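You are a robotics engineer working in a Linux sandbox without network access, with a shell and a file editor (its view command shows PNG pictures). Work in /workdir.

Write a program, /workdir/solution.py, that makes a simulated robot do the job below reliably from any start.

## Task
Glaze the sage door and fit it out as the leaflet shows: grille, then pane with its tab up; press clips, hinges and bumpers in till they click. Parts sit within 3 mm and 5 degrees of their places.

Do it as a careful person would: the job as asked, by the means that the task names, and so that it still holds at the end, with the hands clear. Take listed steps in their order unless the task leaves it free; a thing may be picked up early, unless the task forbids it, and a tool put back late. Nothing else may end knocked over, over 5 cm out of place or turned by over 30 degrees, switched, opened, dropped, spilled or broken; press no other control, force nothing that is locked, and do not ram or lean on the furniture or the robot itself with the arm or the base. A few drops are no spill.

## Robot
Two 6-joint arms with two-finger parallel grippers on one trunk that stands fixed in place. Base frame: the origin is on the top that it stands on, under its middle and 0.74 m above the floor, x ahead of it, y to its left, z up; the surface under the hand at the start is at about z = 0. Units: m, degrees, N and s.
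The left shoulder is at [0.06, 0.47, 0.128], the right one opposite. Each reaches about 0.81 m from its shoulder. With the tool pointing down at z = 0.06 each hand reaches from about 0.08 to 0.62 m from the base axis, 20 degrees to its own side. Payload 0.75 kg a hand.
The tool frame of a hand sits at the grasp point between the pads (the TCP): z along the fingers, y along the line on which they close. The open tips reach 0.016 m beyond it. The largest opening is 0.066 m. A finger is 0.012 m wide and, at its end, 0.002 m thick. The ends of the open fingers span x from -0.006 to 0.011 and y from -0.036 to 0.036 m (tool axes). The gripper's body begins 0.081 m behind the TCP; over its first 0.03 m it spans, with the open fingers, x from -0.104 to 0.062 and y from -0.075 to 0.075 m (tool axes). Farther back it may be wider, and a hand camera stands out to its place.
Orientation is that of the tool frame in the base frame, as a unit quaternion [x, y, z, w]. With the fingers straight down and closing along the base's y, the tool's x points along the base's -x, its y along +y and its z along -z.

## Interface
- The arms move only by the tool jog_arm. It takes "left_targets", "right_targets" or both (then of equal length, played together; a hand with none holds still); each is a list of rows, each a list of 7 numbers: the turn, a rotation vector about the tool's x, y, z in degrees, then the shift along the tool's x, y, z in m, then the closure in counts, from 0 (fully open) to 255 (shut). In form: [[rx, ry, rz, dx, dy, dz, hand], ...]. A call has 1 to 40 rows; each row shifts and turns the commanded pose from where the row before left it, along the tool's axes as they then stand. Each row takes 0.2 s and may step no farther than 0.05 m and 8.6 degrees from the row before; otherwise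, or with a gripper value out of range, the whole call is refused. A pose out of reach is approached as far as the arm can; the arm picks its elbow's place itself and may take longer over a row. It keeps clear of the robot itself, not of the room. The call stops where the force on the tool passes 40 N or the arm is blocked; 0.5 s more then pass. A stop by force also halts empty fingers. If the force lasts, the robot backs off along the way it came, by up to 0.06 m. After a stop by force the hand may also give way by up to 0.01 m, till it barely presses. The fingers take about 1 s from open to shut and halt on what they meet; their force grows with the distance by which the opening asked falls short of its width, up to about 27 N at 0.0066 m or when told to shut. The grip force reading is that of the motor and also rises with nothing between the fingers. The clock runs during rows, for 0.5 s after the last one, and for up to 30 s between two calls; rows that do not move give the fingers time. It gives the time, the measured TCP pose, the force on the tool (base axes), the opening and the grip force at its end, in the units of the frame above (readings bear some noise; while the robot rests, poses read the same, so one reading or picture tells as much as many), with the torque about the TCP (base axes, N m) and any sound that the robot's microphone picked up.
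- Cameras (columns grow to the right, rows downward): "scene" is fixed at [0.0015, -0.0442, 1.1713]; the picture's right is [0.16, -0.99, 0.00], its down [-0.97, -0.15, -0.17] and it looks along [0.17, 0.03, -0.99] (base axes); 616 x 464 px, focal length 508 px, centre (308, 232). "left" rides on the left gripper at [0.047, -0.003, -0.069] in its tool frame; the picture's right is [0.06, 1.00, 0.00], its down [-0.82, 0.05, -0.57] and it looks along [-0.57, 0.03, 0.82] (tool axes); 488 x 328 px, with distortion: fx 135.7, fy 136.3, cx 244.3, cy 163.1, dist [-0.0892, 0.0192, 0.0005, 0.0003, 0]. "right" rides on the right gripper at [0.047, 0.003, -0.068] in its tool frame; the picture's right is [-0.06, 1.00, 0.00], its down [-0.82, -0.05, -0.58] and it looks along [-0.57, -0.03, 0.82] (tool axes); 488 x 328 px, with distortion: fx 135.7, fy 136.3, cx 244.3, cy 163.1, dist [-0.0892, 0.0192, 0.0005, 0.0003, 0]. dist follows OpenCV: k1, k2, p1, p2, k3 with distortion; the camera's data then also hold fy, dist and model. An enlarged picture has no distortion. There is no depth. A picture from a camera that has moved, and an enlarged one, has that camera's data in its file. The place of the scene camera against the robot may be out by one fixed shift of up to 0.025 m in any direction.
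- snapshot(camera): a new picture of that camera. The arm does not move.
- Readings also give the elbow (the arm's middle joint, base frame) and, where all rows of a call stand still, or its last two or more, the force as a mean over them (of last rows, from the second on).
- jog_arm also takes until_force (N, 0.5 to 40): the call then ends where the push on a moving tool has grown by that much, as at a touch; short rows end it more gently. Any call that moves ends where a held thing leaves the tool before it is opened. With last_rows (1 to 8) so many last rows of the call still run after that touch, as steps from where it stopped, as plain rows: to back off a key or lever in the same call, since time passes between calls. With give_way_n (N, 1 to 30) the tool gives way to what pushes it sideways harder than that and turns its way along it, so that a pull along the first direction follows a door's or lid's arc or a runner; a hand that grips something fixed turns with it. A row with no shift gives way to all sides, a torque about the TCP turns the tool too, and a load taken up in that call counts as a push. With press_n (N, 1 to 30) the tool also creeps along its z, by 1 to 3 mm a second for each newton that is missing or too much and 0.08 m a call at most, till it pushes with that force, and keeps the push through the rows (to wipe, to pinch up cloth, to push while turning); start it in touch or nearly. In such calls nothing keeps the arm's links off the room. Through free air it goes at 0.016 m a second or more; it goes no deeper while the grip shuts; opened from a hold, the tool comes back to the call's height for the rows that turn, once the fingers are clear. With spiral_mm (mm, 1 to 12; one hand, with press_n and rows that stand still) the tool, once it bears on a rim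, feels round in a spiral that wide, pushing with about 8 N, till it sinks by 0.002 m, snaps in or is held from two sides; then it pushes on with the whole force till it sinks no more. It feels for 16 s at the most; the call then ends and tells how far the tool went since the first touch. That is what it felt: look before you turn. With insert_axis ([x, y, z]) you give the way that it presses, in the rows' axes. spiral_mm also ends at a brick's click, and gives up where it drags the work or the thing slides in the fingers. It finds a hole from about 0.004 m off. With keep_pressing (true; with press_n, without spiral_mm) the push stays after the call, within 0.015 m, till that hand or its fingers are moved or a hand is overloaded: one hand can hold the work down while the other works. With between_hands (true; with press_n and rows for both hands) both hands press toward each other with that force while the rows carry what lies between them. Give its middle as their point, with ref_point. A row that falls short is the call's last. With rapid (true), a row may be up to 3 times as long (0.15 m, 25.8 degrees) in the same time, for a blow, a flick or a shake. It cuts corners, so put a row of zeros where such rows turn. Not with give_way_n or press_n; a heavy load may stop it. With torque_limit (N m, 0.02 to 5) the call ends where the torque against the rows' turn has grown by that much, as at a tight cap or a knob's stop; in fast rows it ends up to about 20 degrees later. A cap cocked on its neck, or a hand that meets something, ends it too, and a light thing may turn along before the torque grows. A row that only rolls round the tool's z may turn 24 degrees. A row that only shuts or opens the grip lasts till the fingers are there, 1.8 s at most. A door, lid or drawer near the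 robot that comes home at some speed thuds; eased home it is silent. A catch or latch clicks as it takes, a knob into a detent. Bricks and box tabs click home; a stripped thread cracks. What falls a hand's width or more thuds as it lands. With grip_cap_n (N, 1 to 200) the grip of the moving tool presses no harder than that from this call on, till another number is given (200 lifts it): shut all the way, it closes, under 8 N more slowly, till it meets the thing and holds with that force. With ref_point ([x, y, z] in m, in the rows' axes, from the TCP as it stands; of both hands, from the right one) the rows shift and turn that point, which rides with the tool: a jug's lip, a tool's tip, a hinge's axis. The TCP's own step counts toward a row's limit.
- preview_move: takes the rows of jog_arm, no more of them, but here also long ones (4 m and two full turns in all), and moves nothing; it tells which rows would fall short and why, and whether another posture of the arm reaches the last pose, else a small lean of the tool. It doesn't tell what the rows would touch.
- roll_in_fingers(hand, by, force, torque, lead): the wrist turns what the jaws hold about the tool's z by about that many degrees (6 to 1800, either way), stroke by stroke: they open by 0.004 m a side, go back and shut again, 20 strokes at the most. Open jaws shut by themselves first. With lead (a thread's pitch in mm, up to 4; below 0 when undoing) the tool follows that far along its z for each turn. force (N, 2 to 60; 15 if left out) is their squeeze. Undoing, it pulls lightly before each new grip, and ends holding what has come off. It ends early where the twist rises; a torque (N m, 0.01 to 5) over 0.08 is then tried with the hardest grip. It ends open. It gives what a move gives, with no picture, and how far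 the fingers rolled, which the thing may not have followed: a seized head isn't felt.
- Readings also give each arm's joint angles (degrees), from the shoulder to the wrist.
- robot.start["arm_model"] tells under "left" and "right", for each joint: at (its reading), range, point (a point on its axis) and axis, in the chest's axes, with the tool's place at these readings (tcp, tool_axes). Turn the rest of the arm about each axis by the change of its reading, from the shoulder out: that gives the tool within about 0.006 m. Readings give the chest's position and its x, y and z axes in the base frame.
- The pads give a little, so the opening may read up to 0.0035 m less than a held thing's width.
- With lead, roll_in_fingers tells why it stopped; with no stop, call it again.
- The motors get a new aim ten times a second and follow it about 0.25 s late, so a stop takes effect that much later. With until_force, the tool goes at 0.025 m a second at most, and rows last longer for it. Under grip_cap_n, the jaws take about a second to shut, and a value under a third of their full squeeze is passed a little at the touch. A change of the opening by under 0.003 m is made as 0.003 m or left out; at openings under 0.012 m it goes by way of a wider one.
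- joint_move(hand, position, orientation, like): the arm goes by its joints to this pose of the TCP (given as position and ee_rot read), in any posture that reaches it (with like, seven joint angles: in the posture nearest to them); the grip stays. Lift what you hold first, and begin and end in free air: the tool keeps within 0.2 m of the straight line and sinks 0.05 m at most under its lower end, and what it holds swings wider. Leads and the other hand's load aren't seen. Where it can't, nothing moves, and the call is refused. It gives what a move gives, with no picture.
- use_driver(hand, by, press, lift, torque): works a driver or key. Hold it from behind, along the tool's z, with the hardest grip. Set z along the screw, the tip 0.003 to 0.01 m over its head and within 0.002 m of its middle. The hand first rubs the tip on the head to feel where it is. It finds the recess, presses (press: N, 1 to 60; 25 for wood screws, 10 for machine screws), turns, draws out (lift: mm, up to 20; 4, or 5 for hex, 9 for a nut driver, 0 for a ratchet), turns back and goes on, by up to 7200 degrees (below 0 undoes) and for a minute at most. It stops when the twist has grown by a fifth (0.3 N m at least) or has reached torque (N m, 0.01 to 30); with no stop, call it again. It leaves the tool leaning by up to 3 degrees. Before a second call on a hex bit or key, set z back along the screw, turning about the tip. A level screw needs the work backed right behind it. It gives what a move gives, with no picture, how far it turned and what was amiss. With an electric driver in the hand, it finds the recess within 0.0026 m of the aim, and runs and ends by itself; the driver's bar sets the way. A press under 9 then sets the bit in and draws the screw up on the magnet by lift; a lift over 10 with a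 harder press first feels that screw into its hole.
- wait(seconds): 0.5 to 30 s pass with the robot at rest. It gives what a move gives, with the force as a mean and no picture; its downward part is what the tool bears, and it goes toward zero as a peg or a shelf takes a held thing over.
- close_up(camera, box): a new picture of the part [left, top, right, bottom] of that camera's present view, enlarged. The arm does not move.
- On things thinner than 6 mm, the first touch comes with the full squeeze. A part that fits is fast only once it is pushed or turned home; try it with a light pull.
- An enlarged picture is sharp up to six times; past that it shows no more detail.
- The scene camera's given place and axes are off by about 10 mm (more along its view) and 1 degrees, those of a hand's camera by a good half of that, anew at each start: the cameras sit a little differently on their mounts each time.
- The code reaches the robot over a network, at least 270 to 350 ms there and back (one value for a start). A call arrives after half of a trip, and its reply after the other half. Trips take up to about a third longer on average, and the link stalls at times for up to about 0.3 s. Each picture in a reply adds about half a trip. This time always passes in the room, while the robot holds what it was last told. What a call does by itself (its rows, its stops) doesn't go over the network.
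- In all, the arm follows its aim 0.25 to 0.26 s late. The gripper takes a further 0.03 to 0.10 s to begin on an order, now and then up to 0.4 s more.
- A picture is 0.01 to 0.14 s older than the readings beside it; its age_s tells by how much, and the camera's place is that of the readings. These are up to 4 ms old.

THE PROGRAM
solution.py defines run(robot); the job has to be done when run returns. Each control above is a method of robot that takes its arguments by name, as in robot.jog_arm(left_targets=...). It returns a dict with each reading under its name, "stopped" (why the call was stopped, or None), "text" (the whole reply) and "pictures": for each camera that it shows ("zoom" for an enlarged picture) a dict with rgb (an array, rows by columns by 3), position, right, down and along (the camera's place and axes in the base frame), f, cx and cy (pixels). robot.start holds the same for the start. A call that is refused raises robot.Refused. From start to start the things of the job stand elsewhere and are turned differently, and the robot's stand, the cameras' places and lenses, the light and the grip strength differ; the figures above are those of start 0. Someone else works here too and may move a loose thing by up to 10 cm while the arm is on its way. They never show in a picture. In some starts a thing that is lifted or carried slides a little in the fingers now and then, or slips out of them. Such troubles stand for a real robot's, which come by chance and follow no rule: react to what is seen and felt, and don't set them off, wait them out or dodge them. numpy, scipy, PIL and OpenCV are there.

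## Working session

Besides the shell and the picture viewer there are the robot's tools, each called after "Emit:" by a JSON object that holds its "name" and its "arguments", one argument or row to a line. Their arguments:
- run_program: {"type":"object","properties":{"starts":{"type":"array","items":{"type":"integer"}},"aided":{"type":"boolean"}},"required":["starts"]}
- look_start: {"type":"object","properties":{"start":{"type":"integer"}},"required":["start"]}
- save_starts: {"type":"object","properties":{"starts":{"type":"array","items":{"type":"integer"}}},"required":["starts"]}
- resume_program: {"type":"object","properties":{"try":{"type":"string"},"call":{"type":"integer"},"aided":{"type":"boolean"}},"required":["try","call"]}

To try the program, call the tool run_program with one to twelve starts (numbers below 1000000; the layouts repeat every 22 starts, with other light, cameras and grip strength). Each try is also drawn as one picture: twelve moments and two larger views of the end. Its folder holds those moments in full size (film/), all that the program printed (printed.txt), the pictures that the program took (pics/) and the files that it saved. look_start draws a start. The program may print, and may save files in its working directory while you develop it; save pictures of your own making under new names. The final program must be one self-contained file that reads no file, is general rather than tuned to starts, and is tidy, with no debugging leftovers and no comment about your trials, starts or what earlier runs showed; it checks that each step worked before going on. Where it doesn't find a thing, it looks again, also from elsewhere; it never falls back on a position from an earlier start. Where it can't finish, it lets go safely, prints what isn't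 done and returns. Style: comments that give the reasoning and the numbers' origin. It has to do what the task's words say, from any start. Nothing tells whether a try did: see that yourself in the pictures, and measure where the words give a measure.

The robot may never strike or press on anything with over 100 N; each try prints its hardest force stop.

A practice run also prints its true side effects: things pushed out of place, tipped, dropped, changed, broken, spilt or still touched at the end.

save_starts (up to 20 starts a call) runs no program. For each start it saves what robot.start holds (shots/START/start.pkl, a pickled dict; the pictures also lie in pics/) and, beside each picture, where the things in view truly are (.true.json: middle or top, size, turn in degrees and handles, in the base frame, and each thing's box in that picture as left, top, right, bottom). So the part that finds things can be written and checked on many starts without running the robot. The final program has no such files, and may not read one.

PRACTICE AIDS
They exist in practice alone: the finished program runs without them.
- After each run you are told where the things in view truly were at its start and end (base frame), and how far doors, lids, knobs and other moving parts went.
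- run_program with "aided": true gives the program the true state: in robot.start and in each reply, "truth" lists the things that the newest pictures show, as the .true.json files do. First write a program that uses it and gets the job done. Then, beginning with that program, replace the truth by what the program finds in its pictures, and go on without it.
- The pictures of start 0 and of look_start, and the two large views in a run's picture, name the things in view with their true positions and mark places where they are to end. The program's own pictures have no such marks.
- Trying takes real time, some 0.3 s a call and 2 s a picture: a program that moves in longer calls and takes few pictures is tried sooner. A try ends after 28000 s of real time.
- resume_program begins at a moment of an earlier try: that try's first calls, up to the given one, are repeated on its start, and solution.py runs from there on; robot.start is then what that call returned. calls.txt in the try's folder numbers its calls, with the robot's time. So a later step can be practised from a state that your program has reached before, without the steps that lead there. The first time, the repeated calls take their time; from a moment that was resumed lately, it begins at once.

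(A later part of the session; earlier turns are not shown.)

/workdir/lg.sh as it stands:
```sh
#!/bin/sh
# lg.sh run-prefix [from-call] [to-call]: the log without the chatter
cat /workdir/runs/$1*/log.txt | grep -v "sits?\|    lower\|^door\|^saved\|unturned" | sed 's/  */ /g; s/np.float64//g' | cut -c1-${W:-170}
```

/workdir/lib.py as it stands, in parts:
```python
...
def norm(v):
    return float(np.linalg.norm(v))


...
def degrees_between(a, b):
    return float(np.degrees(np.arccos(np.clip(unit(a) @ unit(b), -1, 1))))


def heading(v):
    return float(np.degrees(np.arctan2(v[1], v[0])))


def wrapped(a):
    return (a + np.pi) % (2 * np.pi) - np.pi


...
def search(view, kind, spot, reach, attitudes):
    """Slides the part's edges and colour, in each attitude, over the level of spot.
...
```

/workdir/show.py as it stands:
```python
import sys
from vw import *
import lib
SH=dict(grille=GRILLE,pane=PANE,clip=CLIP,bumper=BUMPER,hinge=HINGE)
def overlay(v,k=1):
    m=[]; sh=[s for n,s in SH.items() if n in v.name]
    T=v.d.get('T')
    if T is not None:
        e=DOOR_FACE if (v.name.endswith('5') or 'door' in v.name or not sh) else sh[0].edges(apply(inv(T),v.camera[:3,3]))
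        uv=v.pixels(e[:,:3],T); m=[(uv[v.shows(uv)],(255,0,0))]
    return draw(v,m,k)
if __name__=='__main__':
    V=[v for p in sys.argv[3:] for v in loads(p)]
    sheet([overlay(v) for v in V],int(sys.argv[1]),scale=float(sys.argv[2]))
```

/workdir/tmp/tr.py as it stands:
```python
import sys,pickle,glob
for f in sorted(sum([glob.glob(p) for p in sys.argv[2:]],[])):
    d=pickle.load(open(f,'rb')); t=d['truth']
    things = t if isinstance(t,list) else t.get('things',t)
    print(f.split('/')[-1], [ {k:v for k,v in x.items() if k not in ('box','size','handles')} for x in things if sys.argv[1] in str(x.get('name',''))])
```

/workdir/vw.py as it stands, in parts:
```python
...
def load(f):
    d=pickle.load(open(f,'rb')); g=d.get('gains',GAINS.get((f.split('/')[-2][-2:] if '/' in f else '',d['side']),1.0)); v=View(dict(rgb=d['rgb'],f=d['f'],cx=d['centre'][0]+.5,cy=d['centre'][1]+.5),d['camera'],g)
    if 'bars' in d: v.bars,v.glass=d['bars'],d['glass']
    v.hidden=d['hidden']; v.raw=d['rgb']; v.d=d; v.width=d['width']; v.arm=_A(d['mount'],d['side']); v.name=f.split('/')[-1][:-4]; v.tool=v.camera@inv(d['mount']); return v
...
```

View /workdir/tmp/a.png

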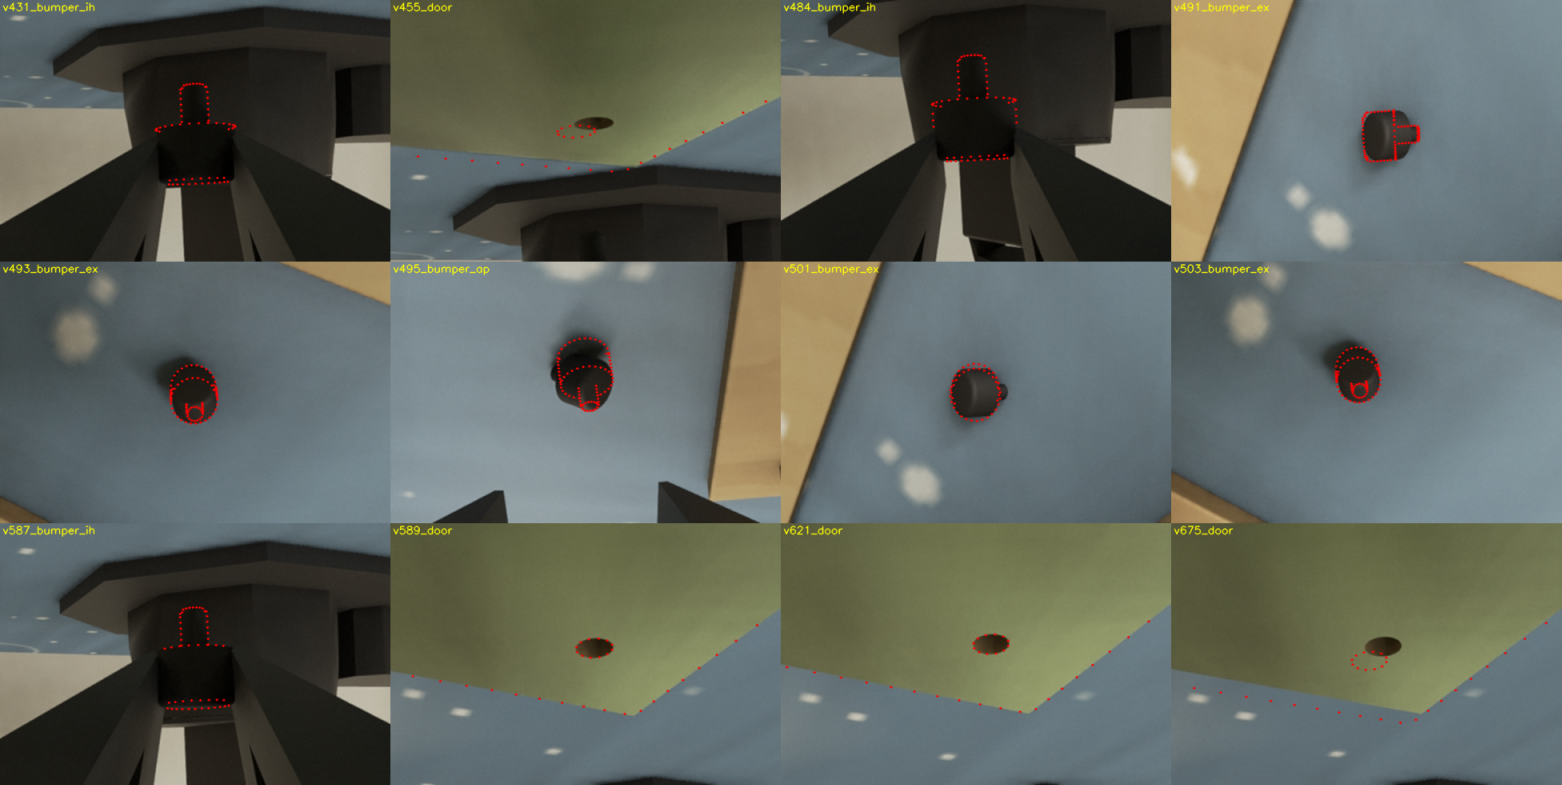

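```bash
cd /workdir && for s in 80 81 83; do echo "=== $s"; W=150 ./lg.sh 033_start$s | grep -B7 -A1 TROUBLE | grep -v "^ examine \|^scan" | cut -c1-150 | head -70; done
```

```text
=== 80
LEG bumper right 451 costs 0.640 3.791 [ 394.9 -323.6 15.4 -108.8 92. 71.2] tilts [32, 60] w 0.013 to [238.1 195.5 50. 120. 0. 0. ] True
 approach 453 0.719 0.827 [-0.71 -0.48 -0.31 0.86 -0.63 2.74]
 approach 455 0.669 0.790 [ 0.81 -0.12 -0.05 -0.27 -1.35 0.27]
 round it 460 [ 0.07 0.08 0.35 0.36 -0.28 -0.14] [ 0.8 -0.3 2.7]
 gripped 461 11.300 [-0.48 0.82 0.11 0.32 -0.21 -0.25]
 in hand 463 0.613 0.672 [-0.97 0.17 0.4 0.34 -2.54 0.02] w 11.300
 in hand 465 0.422 0.343 [ 0.53 -0.04 -2.46 0.22 -2.13 0. ] w 11.300
TROUBLE 465 the bumper isn't in the fingers as it was
--
 peck 520 [-0.23 -0.39 -0.31] [-0.01 -0.35 0.2 ] [-2. -3.1 0.4] 
 peck 523 [1.77 1.14 1.8 ] [-0.73 -0.4 -0.08] [-1.6 -2.3 0.1] 
 peck 528 [-0.44 2.28 0.32] [-0.6 -0.74 0.03] [-3.5 -6.3 1.2] 
 peck 531 [-0.31 0.56 0.64] [-0.07 -0.45 0.1 ] [-1.7 -2.7 -0.6] 
 peck 535 [0.17 0.46 0.87] [-0.5 -0.63 0.26] [-2.7 -6. 0.3] 
 peck 540 [ 1.57 1.11 -0.01] [-0.7 -0.89 0.08] [-1.3 -2. 1.4] 
 peck 543 [ 1.18 -0.02 -0.09] [-0.31 -0.35 0.22] [2.1 4.7 0.6] 
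TROUBLE 544 the bumper doesn't go into its place
--
LEG bumper right 553 costs 0.856 2.083 [ 392.3 -324.8 15.5 -110.1 92. 69.9] tilts [37, 55] w 0.013 to [238.1 195.5 50. 120. 0. 0. ] True
 approach 555 0.736 0.810 [ 0.6 0.37 -0.65 -0.05 -1.8 0.13]
 approach 557 0.656 0.790 [ 0.2 -0.28 0.56 -0.14 -1.67 0.79]
 round it 561 [ 0.41 1.22 -0.7 0.17 0.18 -0.14] [ 0. 0. -0.6]
 gripped 562 11.300 [ 0.26 1.04 -0.8 0.12 0.1 -0.26]
 in hand 564 0.692 0.825 [-1.5 -0.11 0.07 -0.21 -0.42 -0. ] w 11.300
 in hand 566 0.420 0.426 [ 1.5 -0.13 0.15 0.1 0.73 0. ] w 11.300
TROUBLE 566 the bumper isn't in the fingers as it was
--
LEG bumper right 575 costs 0.856 2.083 [ 392. -323.6 15.7 -109.9 92. 70.1] tilts [37, 55] w 0.013 to [238.1 195.5 50. 120. 0. 0. ] True
 approach 577 0.746 0.759 [ 0.55 0.35 -0.28 -0.12 -2.02 -0.05]
 approach 579 0.655 0.790 [ 0.05 -0.28 0.11 -0.18 -1.37 0.12]
 round it 583 [-0.33 -0.32 -1.39 0.12 -0.19 0.09] [ 0. -0.6 0.3]
 gripped 584 11.300 [-0.39 -0.29 -1.45 0.12 -0.19 0.09]
 in hand 586 0.671 0.783 [-0.71 -0.05 -0.25 0.01 -0.63 0. ] w 11.300
 in hand 588 0.450 0.417 [ 2.02 -0.01 -0.33 0.08 -0.25 0.01] w 11.300
TROUBLE 588 the bumper isn't in the fingers as it was
--
LEG bumper right 597 costs 0.856 2.083 [ 392. -322.7 15.6 -109.6 92. 70.4] tilts [37, 55] w 0.013 to [238.1 195.5 50. 120. 0. 0. ] True
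 approach 599 0.701 0.810 [ 0.81 0.22 -0.52 -0.06 -1.58 0.14]
 approach 601 0.676 0.827 [-0.56 -0.05 0.11 -0.08 -1.27 0.14]
 round it 605 [-0.78 0.35 -0.27 0.12 -0.02 -0.05] [-0.6 -0.3 -0.5]
 gripped 606 11.300 [-0.34 0.15 -0.94 0.12 -0.02 -0.05]
 in hand 608 0.696 0.833 [-0.47 0.02 0.23 -0.42 -0.97 -0. ] w 11.300
 in hand 610 0.298 0.443 [ 1. 0.03 7.68 -0.24 0.6 -0. ] w 11.300
TROUBLE 610 the bumper isn't in the fingers as it was
--
 examined bumper [((0.84), (0.8)), ((0.8), (0.84))] [ 391.5 -323.4 15.7 -94.6 91.7 71.3]
LEG bumper right 619 costs 0.856 2.083 [ 391.5 -323.4 15.7 -108.7 92. 71.3] tilts [37, 55] w 0.013 to [238.1 195.5 50. 120. 0. 0. ] True
 approach 621 0.678 0.759 [ 1.74 0.29 -0.63 -0.27 -2.47 0.99]
 approach 623 0.650 0.778 [-1.34 -0.21 0.5 0.05 -1.06 0.51]
 round it 627 [-0.51 -0.2 -0.69 -0.01 0.04 -0.23] [-1.6 -0.4 -1.3]
 gripped 628 11.300 [-0.38 -0.23 -1.22 -0.01 0.04 -0.23]
 in hand 630 0.662 0.767 [-0.85 0.04 0.12 0.05 -0.61 0. ] w 11.300
TROUBLE 631 the right arm stopped in row 10 (right hand): the held thing left the tool
=== 81
 peck 248 [ 2.69 -3.72 1.5 ] [-0.53 -1.18 -0.71] [-0.7 1.6 8.4] 
 peck 251 [ 4.12 -2.4 1.57] [-0.25 -1.18 -0.29] [ 1.4 -0.1 7.4] 
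 peck 253 [ 2.47 -0.78 1.61] [-0.16 -0.85 -0.23] [-1.5 1.1 7.5] 
 peck 255 [ 4.21 -0.85 1.34] [ 0. -1.16 -0.28] [-1.5 0.6 5.6] 
 peck 257 [2.5 0.95 1.62] [ 0.1 -1.01 0.03] [-2.2 1.5 7.9] 
 peck 259 [ 2.82 -1.96 1.54] [-0.2 -1.01 -0.39] [0.1 0.9 6.5] 
 peck 261 [ 2.83 -1.25 1.62] [-0.1 -0.91 -0.34] [-1.6 0.6 5.8] 
TROUBLE 262 the clip doesn't go into its place
--
LEG clip right 272 costs 2.393 2.723 [ 119. -126.2 6.8 -169.5 41. -149.9] tilts [14, 50] w 0.024 to [335.8 216.9 50. 75. 0. 0. ] True
 approach 274 0.780 0.739 [ 0.28 0.13 0.19 0.32 -0.85 -0.59]
 approach 276 0.707 0.777 [-0.12 0.01 0.29 0.27 -0.68 -0.05]
 round it 280 [ 0.68 0.25 -0.82 -0.22 0.12 -0.07] [-0.9 -1.3 -1.2]
 gripped 281 22.200 [ 1.01 0.46 -1.03 -0.25 0.23 -0.19]
 in hand 283 0.337 0.523 [ 1.62 -0.18 -0.48 0.29 -0.15 0.02] w 22.200
 in hand 285 0.111 0.409 [-0.99 0.11 0.41 0.57 1.14 -0. ] w 22.200
TROUBLE 285 the clip isn't in the fingers as it was
=== 83
 approach 232 0.623 0.696 [ 1.4 0.17 -0.36 0.14 -0.63 0.18]
 approach 234 0.551 0.713 [-0.78 -0.13 0.02 -0.08 -0.47 0.98]
 round it 238 [ 1.77 -1.82 1.05 0.24 0.08 -0.14] [-0.8 -1.4 -0.2]
 round it 240 [ 0.4 -0.25 0.64 0.05 -0.03 -0.04] [-0.8 -0.7 -1.1]
 gripped 241 22.200 [ 0.25 -0.44 0.79 0.05 -0.03 -0.04]
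 in hand 243 0.430 0.778 [-0.54 -0.37 -0.17 -0.07 -0.14 0. ] w 22.200
 in hand 245 0.276 0.412 [ 0.05 -0.23 -3.07 -0.29 -1.09 -0.01] w 21.800
TROUBLE 245 the clip isn't in the fingers as it was
--
 examined clip [((0.58), (0.7)), ((0.7), (0.54))] [369.4 167.9 61.6 151.3 94.1 -91.2]
LEG clip right 350 costs 1.756 1.000 [369.4 167.9 61.5 -91.2 93. -91.2] tilts [53, 40] w 0.024 to [251.2 92.3 50. -90. 0. 0. ] True
 approach 353 0.711 0.722 [ 0.41 0.54 -0.81 0.76 -4.41 0.89]
 approach 355 0.606 0.782 [ 0.34 0.04 -0.08 -1.96 -5.2 0.44]
 round it 359 [ 3.22 -1.5 1.15 0.21 0.46 0.22] [-1.9 -2.3 -0.5]
 round it 361 [ 1.03 -2.24 0.94 0.24 0.13 -0.07] [-0.9 0.1 0.8]
 round it 363 [ 2.38 -2.02 1.13 0.36 0.39 0.32] [-3. -3.7 0.2]
TROUBLE 363 something keeps the fingers from the clip
--
 examined bumper [((0.83), (0.78)), ((0.78), (0.8))] [ 362.5 17.7 56. -166.7 91.7 44.3]
LEG bumper left 541 costs 1.381 1.266 [362.5 17.7 56.1 44.3 92. 44.3] tilts [47, 45] w 0.013 to [228.5 240.4 50. 30. 0. 0. ] True
 approach 544 0.780 0.850 [-0.25 -0.05 -0.27 -0.12 2.26 -0.03]
 approach 546 0.751 0.783 [-0.12 0.24 0.06 -0.06 1.53 0.04]
 round it 550 [ 0.81 1.47 0.36 -0. 0.2 0.02] [ 0.3 -0.8 1. ]
 gripped 551 0.000 [ 0.86 1.4 0.31 -0. 0.2 0.02]
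TROUBLE 551 the fingers closed to 0 mm on the bumper
```

```bash
cd /workdir && W=170 ./lg.sh 033_start81 | awk '/^ peck 248/{p=NR} {a[NR]=$0} END{for(i=p-24;i<p+1;i++) print a[i]}'; W=170 ./lg.sh 033_start81 | awk '/TROUBLE 285/{p=NR} {a[NR]=$0} END{for(i=p;i<p+24;i++) print a[i]}'; python3 show.py 4 0.8 'runs/033_start81/v21[0-9]*' 'runs/033_start81/v24[0-9]*' 'runs/033_start81/v28[35]*' 'runs/033_start83/v24[35]*' 'runs/033_start83/v54[46]*' 'runs/033_start83/v55[3-8]*'
```

```text
 before press left 198 0.000 0.856 [0.67 0.42 0.68 1.61 1.17 0.2 ]
 push 24 202 [ 0.95 0.84 20.05] [413.42 91.43 58.8 ] snap
SEAT clip [ 0. 124.5]
LEG clip left 204 costs 2.806 0.766 [ 120.4 -123.9 8.3 -150. 0. 0. ] tilts [35, 35] w 0.024 to [335.8 216.9 50. 0. 0. 0. ] True
 approach 206 0.635 0.709 [ 1.29 0.51 -0.28 0.02 -1.77 0.57]
 approach 208 0.655 0.772 [-0.43 0.31 0.43 -0.41 -0.66 0.44]
 round it 213 [-0.03 1.02 -0.49 0.04 0.02 0.26] [-2.9 6.7 0.5]
 gripped 214 22.000 [-0.27 1.31 -0.69 0.05 0.01 0.26]
 in hand 216 0.307 0.491 [ 0.22 -0.2 0.71 -0.29 -0.09 0. ] w 22.000
 in hand 218 0.395 0.491 [-0.14 0.11 0.12 -0.2 0.34 0.01] w 22.000
 door 220 0.948 182 [-0.06 0.05 -0.07]
 hole 0.667 8 [-0.11 -0.03 -0.07]
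 lined up 222 [-1.46 0.97 11.75 0. 0.35 0.13]
 peck 224 [ 2.15 -1.64 -0.79] [-0.5 -0.57 -0.44] [-1.2 2.8 5.9] 
 peck 227 [ 2.31 -1.98 -0.73] [-0.38 -0.68 -0.4 ] [-2.1 0.4 10.3] 
 peck 229 [-0.08 -0.03 -0.19] [-0.07 -0.05 -0.33] [-5.9 4.1 8.2] 
 peck 232 [ 3.1 -2.03 -0.78] [-0.7 -0.8 -0.13] [0.9 0. 5. ] 
 peck 235 [ 3.13 -2.19 -1.1 ] [-0.78 -0.69 -0.28] [-2.3 2.2 8.2] 
 peck 237 [ 1.68 -0.07 -0.49] [ 0.04 -0.2 -0.3 ] [-2.3 1.6 5.4] 
 peck 239 [ 0.3 -0.29 -0.3 ] [-0.05 -0.04 0.03] [-2.2 0.2 6.3] 
 in hand 242 0.425 0.578 [-3.51 0.45 2.09 0.18 25.42 -0.03] w 22.000
 door 244 0.933 181 [ 0.1 -0.19 -0.36]
 hole 0.583 7 [ 0.1 -0.19 -0.36]
 lined up 246 [ 1.25 -1.28 14.38 -0.26 -0.27 0.07]
 peck 248 [ 2.69 -3.72 1.5 ] [-0.53 -1.18 -0.71] [-0.7 1.6 8.4] 
TROUBLE 285 the clip isn't in the fingers as it was
 examine clip 292 0.831 0.812 [ 118.6 -127.2 6.3 -147.3 40.2 -149.3]
 examine clip 294 0.782 0.769 [ 118.2 -126.8 6.8 -141.3 40.7 -150. ]
 examined clip [((0.83), (0.78)), ((0.78), (0.8))] [ 118.4 -127. 6.7 -148.2 40.5 -149.6]
LEG clip right 294 costs 2.401 2.723 [ 118.4 -127. 6.7 -169.2 41. -149.6] tilts [14, 50] w 0.024 to [335.8 216.9 50. 75. 0. 0. ] True
 approach 296 0.779 0.728 [ 0.28 0.06 0.32 0.38 -0.25 -0.39]
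 approach 298 0.721 0.745 [-0.44 -0.14 0.07 0.08 -0.1 -0.01]
 round it 302 [-0.03 0. 0.42 -0.05 0.11 -0.05] [-0.5 0. 1. ]
 gripped 303 22.200 [ 0.16 0.07 0.38 -0.08 0.21 -0.17]
 in hand 305 0.478 0.769 [ 0.92 -0.04 -0.15 -0.29 -0.5 -0.01] w 22.200
 in hand 307 0.361 0.803 [ 0.16 0.23 -0.26 -0.32 -0. -0.02] w 22.200
 door 309 0.969 253 [-0.34 -0.52 0.26]
 hole 0.917 11 [-0.36 -0.65 0.26]
 lined up 311 [-1.16 0.95 14.07 0.2 0.33 0.18]
 peck 315 [-0.22 0.58 -3.51] [-0.26 -0.55 -0.21] [-3.1 -5.9 -0.7] 
 down 317 [ 1.38 -0.03 3.46 -0.45 -1.06 -0.22] [-0.8 -1. -0.4]
 in 317 [ 1.38 -0.03 3.46 -0.45 -1.06 -0.22]
 before press left 322 0.000 0.878 [-0.59 -0.26 -2.66 -1.75 -0.05 0.29]
 push 24 325 [ 2.43 -0.78 17.86] [335.38 220.24 58.72] snap
SEAT clip [ 0. -124.5]
LEG clip right 327 costs 0.637 0.562 [ 203.8 -406.5 9. 30. 0. 0. ] tilts [30, 30] w 0.024 to [ 334.2 -32.1 50. -135. 0. 0. ] True
 approach 330 0.811 0.833 [ 0.05 0.14 -0.14 0.45 0.54 -0.4 ]
 approach 332 0.877 0.885 [ 0.03 0.13 -0.49 -0.01 0.04 0. ]
 round it 336 [ 0.71 -0.61 0.64 -0.05 0.12 -0.04] [ 0.1 0.8 -0.6]
```

View /workdir/tmp/a.png

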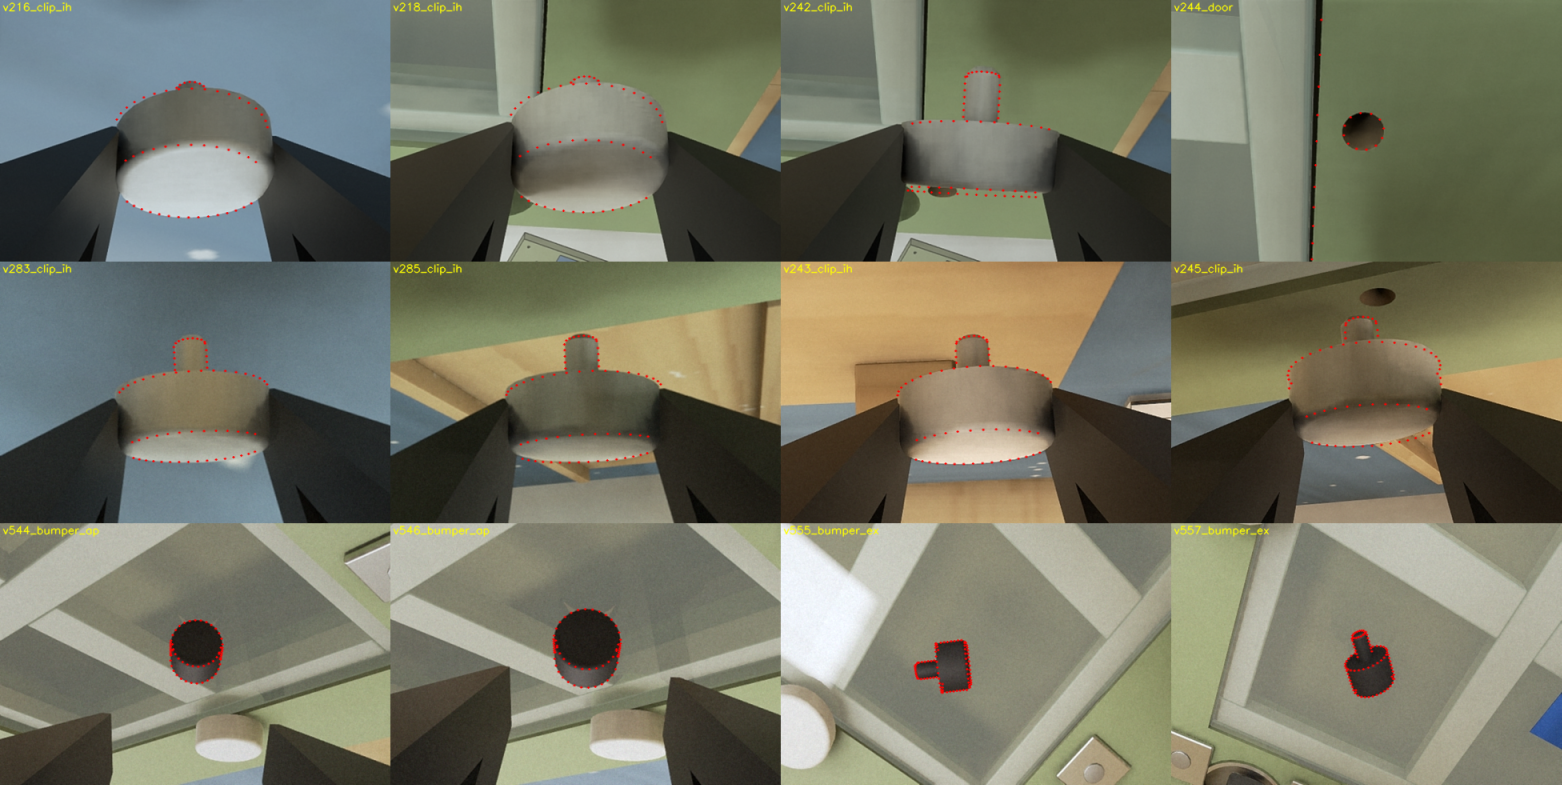

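```bash
cd /workdir && cat tmp/t_ih.py; python3 - <<'E'
import re,glob,collections,numpy as np
res=collections.defaultdict(list)
for f in sorted(glob.glob('runs/03[23]*/log.txt')):
    kind=None;n=0;rows=[]
    for l in open(f):
        if l.startswith('LEG'):
            kind=l.split()[1]; tilt=int(re.search(r'tilts \[(\d+), (\d+)',l).group(2))
        if l.startswith('  lined up'): 
            if n: res[kind].append((-n,tilt,f[5:16]))
            n=0
        if l.startswith('  peck'): n+=1
        if l.startswith('  in ') and not l.startswith('  in hand'):
            if n: res[kind].append((n,tilt,f[5:16]))
            n=0
        if l.startswith('TROUBLE') and n: res[kind].append((-n,tilt,f[5:16])); n=0
for k,v in res.items():
    print(k,sorted(collections.Counter(x[0] for x in v).items()))
    print('  failed',[x for x in v if x[0]<0])
    for lo,hi in ((0,20),(20,40),(40,50),(50,90)):
        w=[x[0] for x in v if lo<=x[1]<hi]
        if w: print('  tilt',lo,hi,len(w),'first',np.mean([x==1 for x in w]).round(2),'fail',np.mean([x<0 for x in w]).round(2))
E
```

```text
import glob,re,time
from vw import *
def look(view,kind,T,held,suspect=False):
        sight, pivot = unit(view.camera[:3, 3] - T[:3, 3]), shift(apply(inv(held), TIP - 0.003 * Z))
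        def best(pitches, degrees):
            fits = []
            for pitch, slide in itertools.product(pitches, (0, -0.003, 0.003, -0.006, 0.006)):
                start = shift(slide * unit(cross(T[:3, 1], sight))) @ T @ pivot @ turn(Y, pitch) @ inv(pivot)
                fit = refine([view], kind, start, (3, 0.4, 3), degrees)
                fits.append((fit.share - 0.003 * abs(pitch) - 8 * abs(slide), fit))
            return max(fits, key=lambda item: item[0])[1]
        fit = best(range(-18, 19, 3 + 3 * kind.round), (0.5, 4, 0.5)); s=fit.share
        if kind.round:
            unturned = best([0], 0.01)
            if unturned.share > fit.share - (0.3 if abs(sight @ T[:3, 2]) > 0.7 and not suspect else 0.15): fit = unturned
        return fit,s
names=dict(clip='glazing clip',bumper='stem bumper',hinge='press-in hinge',grille='glazing grille',pane='acrylic pane')
for run in sorted(glob.glob('runs/032_start*')):
    prev=None; out=[]
    for f in sorted(glob.glob(run+'/v*_[ia][hp].pkl')):
        if f.endswith('ap.pkl'): prev=None; continue
        v=load(f); kind=globals()[f.split('_')[-2]]
        if 'start66' in f and v.d['n']>440: continue
        if prev is not None:
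            T=v.tool@prev; t0=time.time(); fit,s=look(v,kind,T,prev); x=step_between(T,fit.T); dt=time.time()-t0
            c=min((x for x in v.d['truth'] if x['name']==names[kind.name]),key=lambda x:norm(np.array(x['centre'])-T[:3,3]))
            est=degrees_between(fit.T[:3,2],Z)
            if norm(x[:3])>.0016 or abs(est-c['tilt'])>3 or s<.6: out.append('%s%d s%.2f d%.1f est%.0f true%d'%(kind.name,v.d['n'],s,norm(x[:3])*1e3,est,c['tilt']))
            prev=inv(v.tool)@fit.T
        else: prev=inv(v.tool)@v.d['T']
    print(run[-2:],'%.1fs'%dt,'; '.join(out))
clip [(-7, 11), (-5, 1), (-1, 1), (1, 66), (2, 13), (3, 4), (4, 6), (5, 2), (7, 1)]
  failed [(-7, 15, '032_start71'), (-5, 30, '032_start73'), (-7, 30, '032_start73'), (-7, 60, '032_start73'), (-7, 60, '032_start73'), (-7, 10, '033_start79'), (-7, 35, '033_start81'), (-7, 35, '033_start81'), (-1, 30, '033_start82'), (-7, 45, '033_start84'), (-7, 45, '033_start84'), (-7, 45, '033_start84'), (-7, 50, '033_start84')]
  tilt 0 20 27 first 0.85 fail 0.07
  tilt 20 40 52 first 0.63 fail 0.1
  tilt 40 50 10 first 0.5 fail 0.3
  tilt 50 90 16 first 0.31 fail 0.19
hinge [(-7, 1), (-6, 1), (-2, 1), (-1, 2), (1, 37), (2, 5), (3, 3), (7, 1)]
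  failed [(-6, 25, '033_start82'), (-7, 40, '033_start84'), (-1, 40, '033_start84'), (-2, 40, '033_start84'), (-1, 20, '033_start87')]
  tilt 0 20 30 first 0.9 fail 0.0
  tilt 20 40 15 first 0.53 fail 0.13
  tilt 40 50 5 first 0.2 fail 0.6
  tilt 50 90 1 first 1.0 fail 0.0
bumper [(-7, 18), (-1, 1), (1, 26), (2, 10), (3, 3), (4, 2), (6, 1)]
  failed [(-7, 60, '032_start68'), (-7, 55, '032_start69'), (-7, 60, '032_start71'), (-1, 60, '032_start71'), (-7, 60, '032_start71'), (-7, 60, '032_start71'), (-7, 60, '032_start71'), (-7, 60, '032_start71'), (-7, 50, '032_start75'), (-7, 50, '032_start75'), (-7, 50, '032_start75'), (-7, 50, '032_start75'), (-7, 60, '033_start79'), (-7, 55, '033_start79'), (-7, 55, '033_start79'), (-7, 55, '033_start79'), (-7, 55, '033_start79'), (-7, 55, '033_start80'), (-7, 55, '033_start80')]
  tilt 40 50 20 first 0.7 fail 0.0
  tilt 50 90 41 first 0.29 fail 0.46
```

```bash
cd /workdir && for s in 82 84 85 87 88; do echo "=== $s"; W=150 ./lg.sh 033_start$s | grep -B5 TROUBLE | grep -v "^ examine\|^scan" | cut -c1-140 | head -42; done; sed -n 547,552p runs/033_start83/mycalls.txt | cut -c1-200; python3 tmp/tr.py bumper 'runs/033_start83/v54[46]*' 'runs/033_start83/v555*'
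```

```text
=== 82
SEAT clip [-79.5 0. ]
LEG clip right 307 costs 1.000 1.381 [ 441.3 -123.2 9.4 -45. 180. 0. ] tilts [40, 47] w 0.024 to [301.9 18.9 61.2 90.3 93. 90.3] False
 approach 309 0.435 0.722 [ 0.34 0.47 -0.69 -0.01 -0.22 -0.02]
 approach 311 0.401 0.657 [ 0.32 -0.01 0.03 0.01 0.03 0.05]
 blocked 314 [ 0.28 -0.5 -10.9 1.16 -0.05 1.29] [ 0.9 -3.2 6.7]
TROUBLE 314 something keeps the fingers from the clip
--
LEG clip right 320 costs 0.622 2.031 [ 441.3 -123.1 9.6 60. 180. 0. ] tilts [30, 57] w 0.024 to [301.1 170.9 61.2 -89.7 93. 90.3] False
 approach 322 0.693 0.776 [-0.53 -0.11 0.36 0.07 0.99 0.47]
 approach 324 0.757 0.824 [-0.11 0.18 -0.25 0.51 0.91 0. ]
 round it 328 [ 4.91 0.39 -3.55 -0.22 0.79 -0.32] [0.7 0.8 4.6]
TROUBLE 328 something keeps the fingers from the clip
--
 approach 336 0.749 0.809 [ 0.76 0.63 -0.16 0.43 0.56 0. ]
 approach 338 0.718 0.781 [-0.83 -0.59 -0.22 0.76 -0.88 0.06]
 round it 344 [-0.98 -1.95 -2.07 0.38 -0.31 -0.13] [-4.8 -5.2 -0.4]
 round it 347 [-1.2 -1.84 -0.03 0.38 -0.31 -0.13] [ 0.1 1. -0.6]
 round it 350 [ 0.27 -1.14 -3.63 0.03 -0.14 -0.03] [-4. -3.4 -0.5]
TROUBLE 350 something keeps the fingers from the clip
--
LEG clip right 356 costs 8.367 2.031 [ 441.2 -123.2 9.5 30. 180. 0. ] tilts [30, 57] w 0.024 to [301.1 170.9 61.2 -89.7 93. 90.3] False
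 approach 358 0.729 0.748 [-0.47 -0.39 0.17 -0.06 1.12 0.3 ]
 approach 360 0.778 0.849 [ 0.05 -0.22 -0.07 0.49 1.03 -0. ]
 round it 364 [ 7.85 -0.39 -5.46 0. 1.09 -0.21] [-3.8 -3.1 8.3]
TROUBLE 364 something keeps the fingers from the clip
=== 84
 peck 256 [0.67 1.92 0.46] [ 0.16 -0.82 0.03] [-1.4 -3.6 2.7] 
 peck 260 [0.99 1.97 0.21] [ 0.04 -1.04 0.03] [2.7 6.3 3.2] 
 peck 263 [0.08 0.77 0.28] [ 0.07 -0.33 -0.06] [-1.1 -3.7 -0.1] 
 peck 267 [0.64 1.94 0.3 ] [ 0.24 -0.98 -0.06] [1.7 4.8 3.6] 
 peck 271 [1.12 2. 0.4 ] [ 0.04 -1.04 0.03] [2.6 5.3 3.4] 
TROUBLE 272 the clip doesn't go into its place
--
 door 614 0.680 176 [-1.08 1.28 1.48]
 hole 0.500 34 [-1.08 1.28 1.48]
 lined up 616 [-3.79 1.87 12.17 -0.6 0.54 0.4 ]
 peck 618 [-1.06 0.58 -1.64] [-0.12 -0.37 0.4 ] [1.1 4.9 3.2] 
 down 619 [-1.03 0.7 9.2 -0.16 -0.87 0.5 ] [-0.2 1.1 6.2]
TROUBLE 620 the hinge doesn't go into its place
=== 85
 approach 261 0.631 0.689 [-0.2 -0.28 0.11 -0.18 0.12 -0.14]
 round it 265 [ 0.55 -2.21 0.66 0.1 0.13 0.24] [-1. -1.4 -0.7]
 round it 267 [ 0.17 -1. 1.37 0.13 0.01 -0.09] [ 1. 1. -1.5]
 gripped 268 22.400 [ 0.65 -0.78 1.16 0.08 0.25 0.02]
 in hand 270 0.382 0.429 [-1.17 -0.19 0.85 -0.13 -0.6 0. ] w 22.400
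TROUBLE 270 the clip isn't in the fingers as it was
--
 approach 541 0.853 0.787 [ 1.42 0.66 -0.2 -0.03 -1.97 0.1 ]
 approach 543 0.831 0.792 [-0.21 0.04 0.09 0.17 -1.65 0.05]
 round it 547 [ 0.2 -0.14 -0.35 -0.01 -0.14 -0.01] [-0.5 0.4 1.4]
 gripped 548 11.200 [ 0.34 -0.02 -0.35 -0.1 -0.07 -0.04]
 in hand 550 0.560 0.364 [-0.26 -0.4 -3.15 0.02 -7.25 -0. ] w 11.200
TROUBLE 550 the bumper isn't in the fingers as it was
=== 87
SEAT bumper [-103. -148.]
LEG bumper right 465 costs 1.000 1.440 [ 168.4 -169.3 9.5 30. 180. 0. ] tilts [40, 48] w 0.013 to [299. 17. 55.6 89.9 92. 89.9] False
 approach 468 0.684 0.831 [-0.47 -0.71 0.53 0.02 -0.11 0.3 ]
 approach 470 0.709 0.783 [-0.04 -0.07 -0.04 0.15 -0.16 0.08]
 blocked 473 [ -1.03 0.79 -10.96 0.71 0.73 0.25] [3.1 2.2 7.9]
TROUBLE 473 something keeps the fingers from the bumper
--
LEG bumper right 479 costs 1.051 1.440 [ 168.1 -169.2 9.5 -45. 180. 0. ] tilts [40, 48] w 0.013 to [299. 17. 55.6 89.9 92. 89.9] False
 approach 481 0.714 0.819 [-0.63 -0.07 0.8 0.05 0.05 0.42]
 approach 483 0.688 0.747 [ 0.09 0.09 0.09 0.01 -0.01 0.13]
 blocked 486 [-3.19 -3.31 -8.87 0.77 -0.68 0.14] [ 0.8 -7.6 13.5]
TROUBLE 486 something keeps the fingers from the bumper
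=== 88
LEG grille left 117 costs 0.000 0.000 [428. 321.9 29.5 -13.6 0. 41.2] tilts [0, 0] w 0.014 to [335.1 -7.2 45. 89.8 0. 0. ] True
 approach 120 0.985 0.985 [-0.06 0.04 -0.09 -0.05 0.03 0.02]
 approach 122 0.963 0.963 [-0.12 -0.02 -0.17 -0.15 -0.08 -0.01]
 round it 126 [-0.97 0.15 0.41 0. -0.23 0.05] [ 2.3 -0.5 0.6]
 gripped 127 13.000 [-0.42 -0.18 0.42 0.02 -0.12 0.05]
TROUBLE 128 the grille didn't come up with the hand
--
LEG grille left 136 costs 0.000 0.000 [427.6 322.9 29.5 -13.7 0. 39.9] tilts [0, 0] w 0.014 to [335.1 -7.2 45. 89.8 0. 0. ] True
 approach 138 0.994 0.994 [-0.34 0.14 0.01 -0.17 0.06 0.01]
 approach 140 0.982 0.982 [ 0.4 0.15 0.18 0.02 -0.11 0.03]
 round it 145 [ 0.62 -0.26 1.18 0.22 0.1 -0.21] [1. 0.4 0.2]
 gripped 146 13.000 [ 0.34 0.32 1.07 -0.02 0.01 -0.21]
TROUBLE 147 the grille didn't come up with the hand
--
 approach 157 0.990 0.990 [-0.23 0.14 0.09 -0.11 0.05 0.02]
 approach 159 0.977 0.977 [ 0. -0.02 -0.27 -0.14 -0.12 -0.01]
 round it 163 [ 0.33 0.01 -0.61 0.02 0.02 0.07] [ 0.1 -0.7 0.1]
 gripped 164 13.000 [-0.39 -0.03 -0.51 -0.01 -0.21 0.08]
 in hand 166 0.857 0.857 [-0.11 -0.08 -0.18 0.13 -0.06 0.03] w 13.000
TROUBLE 167 the left arm stopped in row 17 (left hand): the held thing left the tool
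--
 approach 416 0.728 0.728 [-0.11 -0.16 0.39 0.27 -0.14 -0.14]
 approach 418 0.734 0.734 [-0.13 -0.19 -0.29 0.06 0. -0.02]
 round it 422 [-0.58 -0.38 0.07 0.19 -0.26 -0.18] [ 0.2 2. -0.6]
 gripped 423 17.000 [-0.48 -0.43 0.1 0.18 -0.25 -0.18]
 in hand 425 0.661 0.661 [-0.19 0.37 -0.15 0.84 -1.46 -0.25] w 17.000
TROUBLE 426 the right arm stopped in row 6 (right hand): the held thing left the tool
547 jog_arm {'left_targets': 4} t=1400.9 p=[0.3788, 0.0329, 0.0694] F=[-3.2, 1.7, 0.2] w=0.025 g=0.1 stop=None {"left joints allow a turn about the tool's z of": [60.0, -280.0]}
548 jog_arm {'left_targets': 4} t=1402.6 p=[0.3753, 0.03, 0.0647] F=[-1.3, 1.0, -0.5] w=0.025 g=0.0 stop=None {"left joints allow a turn about the tool's z of": [60.0, -280.0]}
549 jog_arm {'left_targets': 4} t=1404.3 p=[0.3735, 0.0274, 0.0645] F=[0.5, -0.1, 0.2] w=0.025 g=0.2 stop=None {"left joints allow a turn about the tool's z of": [60.0, -280.0]}
550 jog_arm {'left_targets': 5} t=1406.1 p=[0.3735, 0.0267, 0.0596] F=[0.3, -0.8, 1.0] w=0.025 g=0.0 stop=None {"left joints allow a turn about the tool's z of": [60.0, -280.0]}
551 jog_arm {'left_targets': 1} t=1407.3 p=[0.3735, 0.0268, 0.0596] F=[0.7, 0.0, -0.3] w=0.0 g=24.0 stop=None {'left_mean force': [0.51, -0.44, 0.28], 'right_mean force': [0.48, -0.13, 0.25], "left jo
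552 jog_arm {'left_targets': 1} t=1408.7 p=[0.3735, 0.0268, 0.0596] F=[0.0, -1.4, -0.4] w=0.025 g=0.0 stop=None {'left_mean force': [0.36, -0.4, 0.16], 'right_mean force': [0.47, 0.12, 0.02], "left jo
v544_bumper_ap.pkl [{'name': 'stem bumper', 'centre': [0.152, -0.022, 0.006], 'yaw': -92.0, 'tilt': 92, 'foot_top_z': [0.0, 0.013]}, {'name': 'stem bumper', 'centre': [0.368, 0.021, 0.056], 'yaw': 130.0, 'tilt': 92, 'foot_top_z': [0.047, 0.064]}]
v546_bumper_ap.pkl [{'name': 'stem bumper', 'centre': [0.152, -0.022, 0.006], 'yaw': -92.0, 'tilt': 92, 'foot_top_z': [0.0, 0.013]}, {'name': 'stem bumper', 'centre': [0.368, 0.021, 0.056], 'yaw': 130.0, 'tilt': 92, 'foot_top_z': [0.047, 0.064]}]
v555_bumper_ex.pkl [{'name': 'stem bumper', 'centre': [0.152, -0.022, 0.006], 'yaw': -92.0, 'tilt': 92, 'foot_top_z': [0.0, 0.013]}, {'name': 'stem bumper', 'centre': [0.362, 0.014, 0.056], 'yaw': 122.0, 'tilt': 92, 'foot_top_z': [0.048, 0.063]}]
```

```bash
cd /workdir && cat vw.py | head -30; cat > tmp/t_stats.py <<'E'
import re,glob,collections,numpy as np,pickle,sys
from vw import *
out=[]
for f in sorted(glob.glob(sys.argv[1]+'/log.txt')):
    n=0;d=f[:-8]
    def done(ok):
        global n
        if n:
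            v=load(glob.glob(d+'/v%03d_door.pkl'%call)[0]); tool=v.tool
            tilt=degrees_between(tool[:3,2],-Z)*(1 if tool[2,0]<0 else -1)
            sh=np.array([.06,.47 if v.d['side']=='left' else -.47,.128])
            wrist=tool[:3,3]-tool[:3,2]*.2
            out.append((kind,round(tilt),round(norm(wrist-sh)*1e3),round(wrapped(np.radians(heading(-tool[:3,0])-heading(tool[:3,3]-sh)))*57.3),n if ok else -n,d[5:8]+'_'+d[14:]))
        n=0
    for l in open(f):
        if l.startswith('LEG'): kind=l.split()[1]
        if l.startswith('  door'): done(False); call=int(l.split()[1])
        if l.startswith('  peck'): n+=1
        if l.startswith('  in ') and not l.startswith('  in hand'): done(True)
        if l.startswith('TROUBLE'): done(False)
for k in ('bumper','clip','hinge'):
    print(k)
    for lo,hi in ((-90,-35),(-35,-15),(-15,15),(15,35),(35,48),(48,90)):
        w=[x for x in out if x[0]==k and lo<=x[1]<hi]
        if w: print('  ',lo,hi,' '.join('%d/%d:%d'%(x[2],x[3],x[4]) for x in sorted(w,key=lambda x:x[2])))
E
python3 tmp/t_stats.py 'runs/03[23]*'
```

```text
import pickle,glob,sys; sys.path[:0]=['/workdir']
from lib import *
from PIL import Image,ImageDraw
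np.set_printoptions(precision=2,suppress=True,linewidth=200)
import os
GAINS=pickle.load(open('/workdir/tmp/gains.pkl','rb')) if os.path.exists('/workdir/tmp/gains.pkl') else {}
class _A:
    def __init__(s,m,side): s.m=m; s.side=side
    def mount(s): return s.m
def load(f):
    d=pickle.load(open(f,'rb')); g=d.get('gains',GAINS.get((f.split('/')[-2][-2:] if '/' in f else '',d['side']),1.0)); v=View(dict(rgb=d['rgb'],f=d['f'],cx=d['centre'][0]+.5,cy=d['centre'][1]+.5),d['camera'],g)
    if 'bars' in d: v.bars,v.glass=d['bars'],d['glass']
    v.hidden=d['hidden']; v.raw=d['rgb']; v.d=d; v.width=d['width']; v.arm=_A(d['mount'],d['side']); v.name=f.split('/')[-1][:-4]; v.tool=v.camera@inv(d['mount']); return v
def loads(pat): return [load(f) for f in sorted(glob.glob(pat))]
def draw(v,marks=(),k=1,gamma=1,label=None):
    im=(255*(v.raw/255.)**gamma).astype(np.uint8); im=cv2.resize(im,None,fx=k,fy=k,interpolation=cv2.INTER_CUBIC)
    for uv,c in marks:
        for p in np.atleast_2d(uv):
            p=(p+.5)*k-.5
            if abs(p).max()<5000: cv2.circle(im,(int(round(p[0]*8)),int(round(p[1]*8))),7,c,-1,cv2.LINE_AA,3)
    cv2.putText(im,label or v.name,(3,13),0,.45,(255,255,0),1,cv2.LINE_AA); return im
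def sheet(ims,cols,out='/workdir/tmp/a.png',scale=1):
    h=max(i.shape[0] for i in ims); w=max(i.shape[1] for i in ims); rows=-(-len(ims)//cols)
    S=np.zeros((rows*h,cols*w,3),np.uint8)
    for n,i in enumerate(ims):
        if i.ndim==2: i=np.dstack([i]*3)
        S[n//cols*h:n//cols*h+i.shape[0],n%cols*w:n%cols*w+i.shape[1]]=i
    if scale!=1: S=cv2.resize(S,None,fx=scale,fy=scale,interpolation=cv2.INTER_AREA)
    Image.fromarray(S).save(out)
if __name__=='__main__':
bumper
   -90 -35 278/-132:1 305/78:1 309/-154:1 318/73:1 329/-88:2 333/-139:1 336/-139:1 347/-147:1 350/-157:1 352/88:1 357/-148:1 364/65:2 369/76:1 374/74:1 376/73:2 379/74:3 388/83:-7 388/82:2 389/83:-7 389/82:-7 391/82:-7 420/85:1 543/-98:1 552/-64:1 554/98:1
   35 48 563/-61:6 571/-70:2
   48 90 299/39:1 310/83:1 313/82:2 314/-81:1 315/59:1 316/56:4 317/57:-7 336/37:1 344/37:2 348/-95:1 358/-72:2 453/49:2 454/46:1 507/-63:1 508/-62:-7 508/-61:2 548/46:1 587/43:-7 590/45:3 592/44:-7 593/44:-7 596/29:-7 596/29:-7 596/45:-7 597/29:-1 597/45:-7 598/29:4 598/43:-7 598/43:-7 598/29:3 599/28:-7 601/29:-7 604/28:-7 605/29:1
clip
   -90 -35 509/-38:1
   -35 -15 404/166:4 413/167:1 428/166:2 455/150:1 457/-154:1 459/-154:4 459/150:1 484/-143:1 488/39:2 490/39:1 491/38:1 496/-58:2 505/-58:1 512/-143:-5 512/-144:-7 516/-143:1 530/-57:1 538/-101:2 542/-47:1 544/167:1 544/-134:2 547/-134:1 547/-168:1 548/-128:1 550/167:2 552/-161:2 553/166:2 553/-168:1 553/-160:1 554/-168:1 555/-162:1 556/167:1 557/167:1 558/167:1 560/167:1 561/-161:-1 563/-171:3 564/153:1 564/-159:3 571/103:1 583/-64:2 587/-63:1 588/-63:1 588/-63:1
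   -15 15 399/33:1 423/-38:1 427/39:1 427/40:1 460/-38:1 488/-49:1 504/-49:1 507/-48:1 509/163:1 521/-52:1 524/-52:1 540/-53:-7 542/-53:1 551/157:1 551/-44:1 552/157:2 554/156:1 556/-44:1 556/-44:1 562/149:1 563/-165:1 565/156:1 565/-164:1 566/117:4 567/-55:1 568/-96:1 590/-56:-7 593/-55:1
   15 35 331/42:1 336/41:-7 336/41:-7 585/11:1 588/10:1 604/10:2
   35 48 413/-136:1 419/-138:1 528/47:1 599/9:3 599/33:1 601/1:-7 601/1:-7 601/0:1 602/9:7 603/0:-7
   48 90 367/58:2 475/51:5 484/-121:4 485/-122:-7 510/-116:1 511/-116:3 514/48:-7 514/48:5 515/-117:1 515/-116:2 516/49:-7 516/-116:4 554/-73:1 589/7:4 593/6:1 594/7:1
hinge
   -15 15 422/33:1 425/33:1 465/29:1 481/44:1 488/-34:1 489/35:1 490/35:1 490/35:3 491/35:1 492/35:1 493/34:1 494/34:1 495/34:1 495/34:1 514/40:1 517/-33:1 521/39:1 522/39:3 554/43:1 560/43:1 583/-46:1 584/-42:1 584/-46:2 586/-42:1 595/43:1 598/-45:1 600/-51:1 600/42:1 603/-41:1 606/-41:1
   15 35 502/-50:1 572/-48:2 582/-49:1 585/-50:3 586/-50:-6 588/-49:2 588/-50:1 590/-55:2 590/-50:2 590/-50:-1 591/-55:1 595/-49:1 596/-50:1 597/-49:1 599/-49:1
   35 48 556/-49:7 596/-53:-1 598/-51:-7 599/-52:1 601/-51:-2
   48 90 366/-34:1
```

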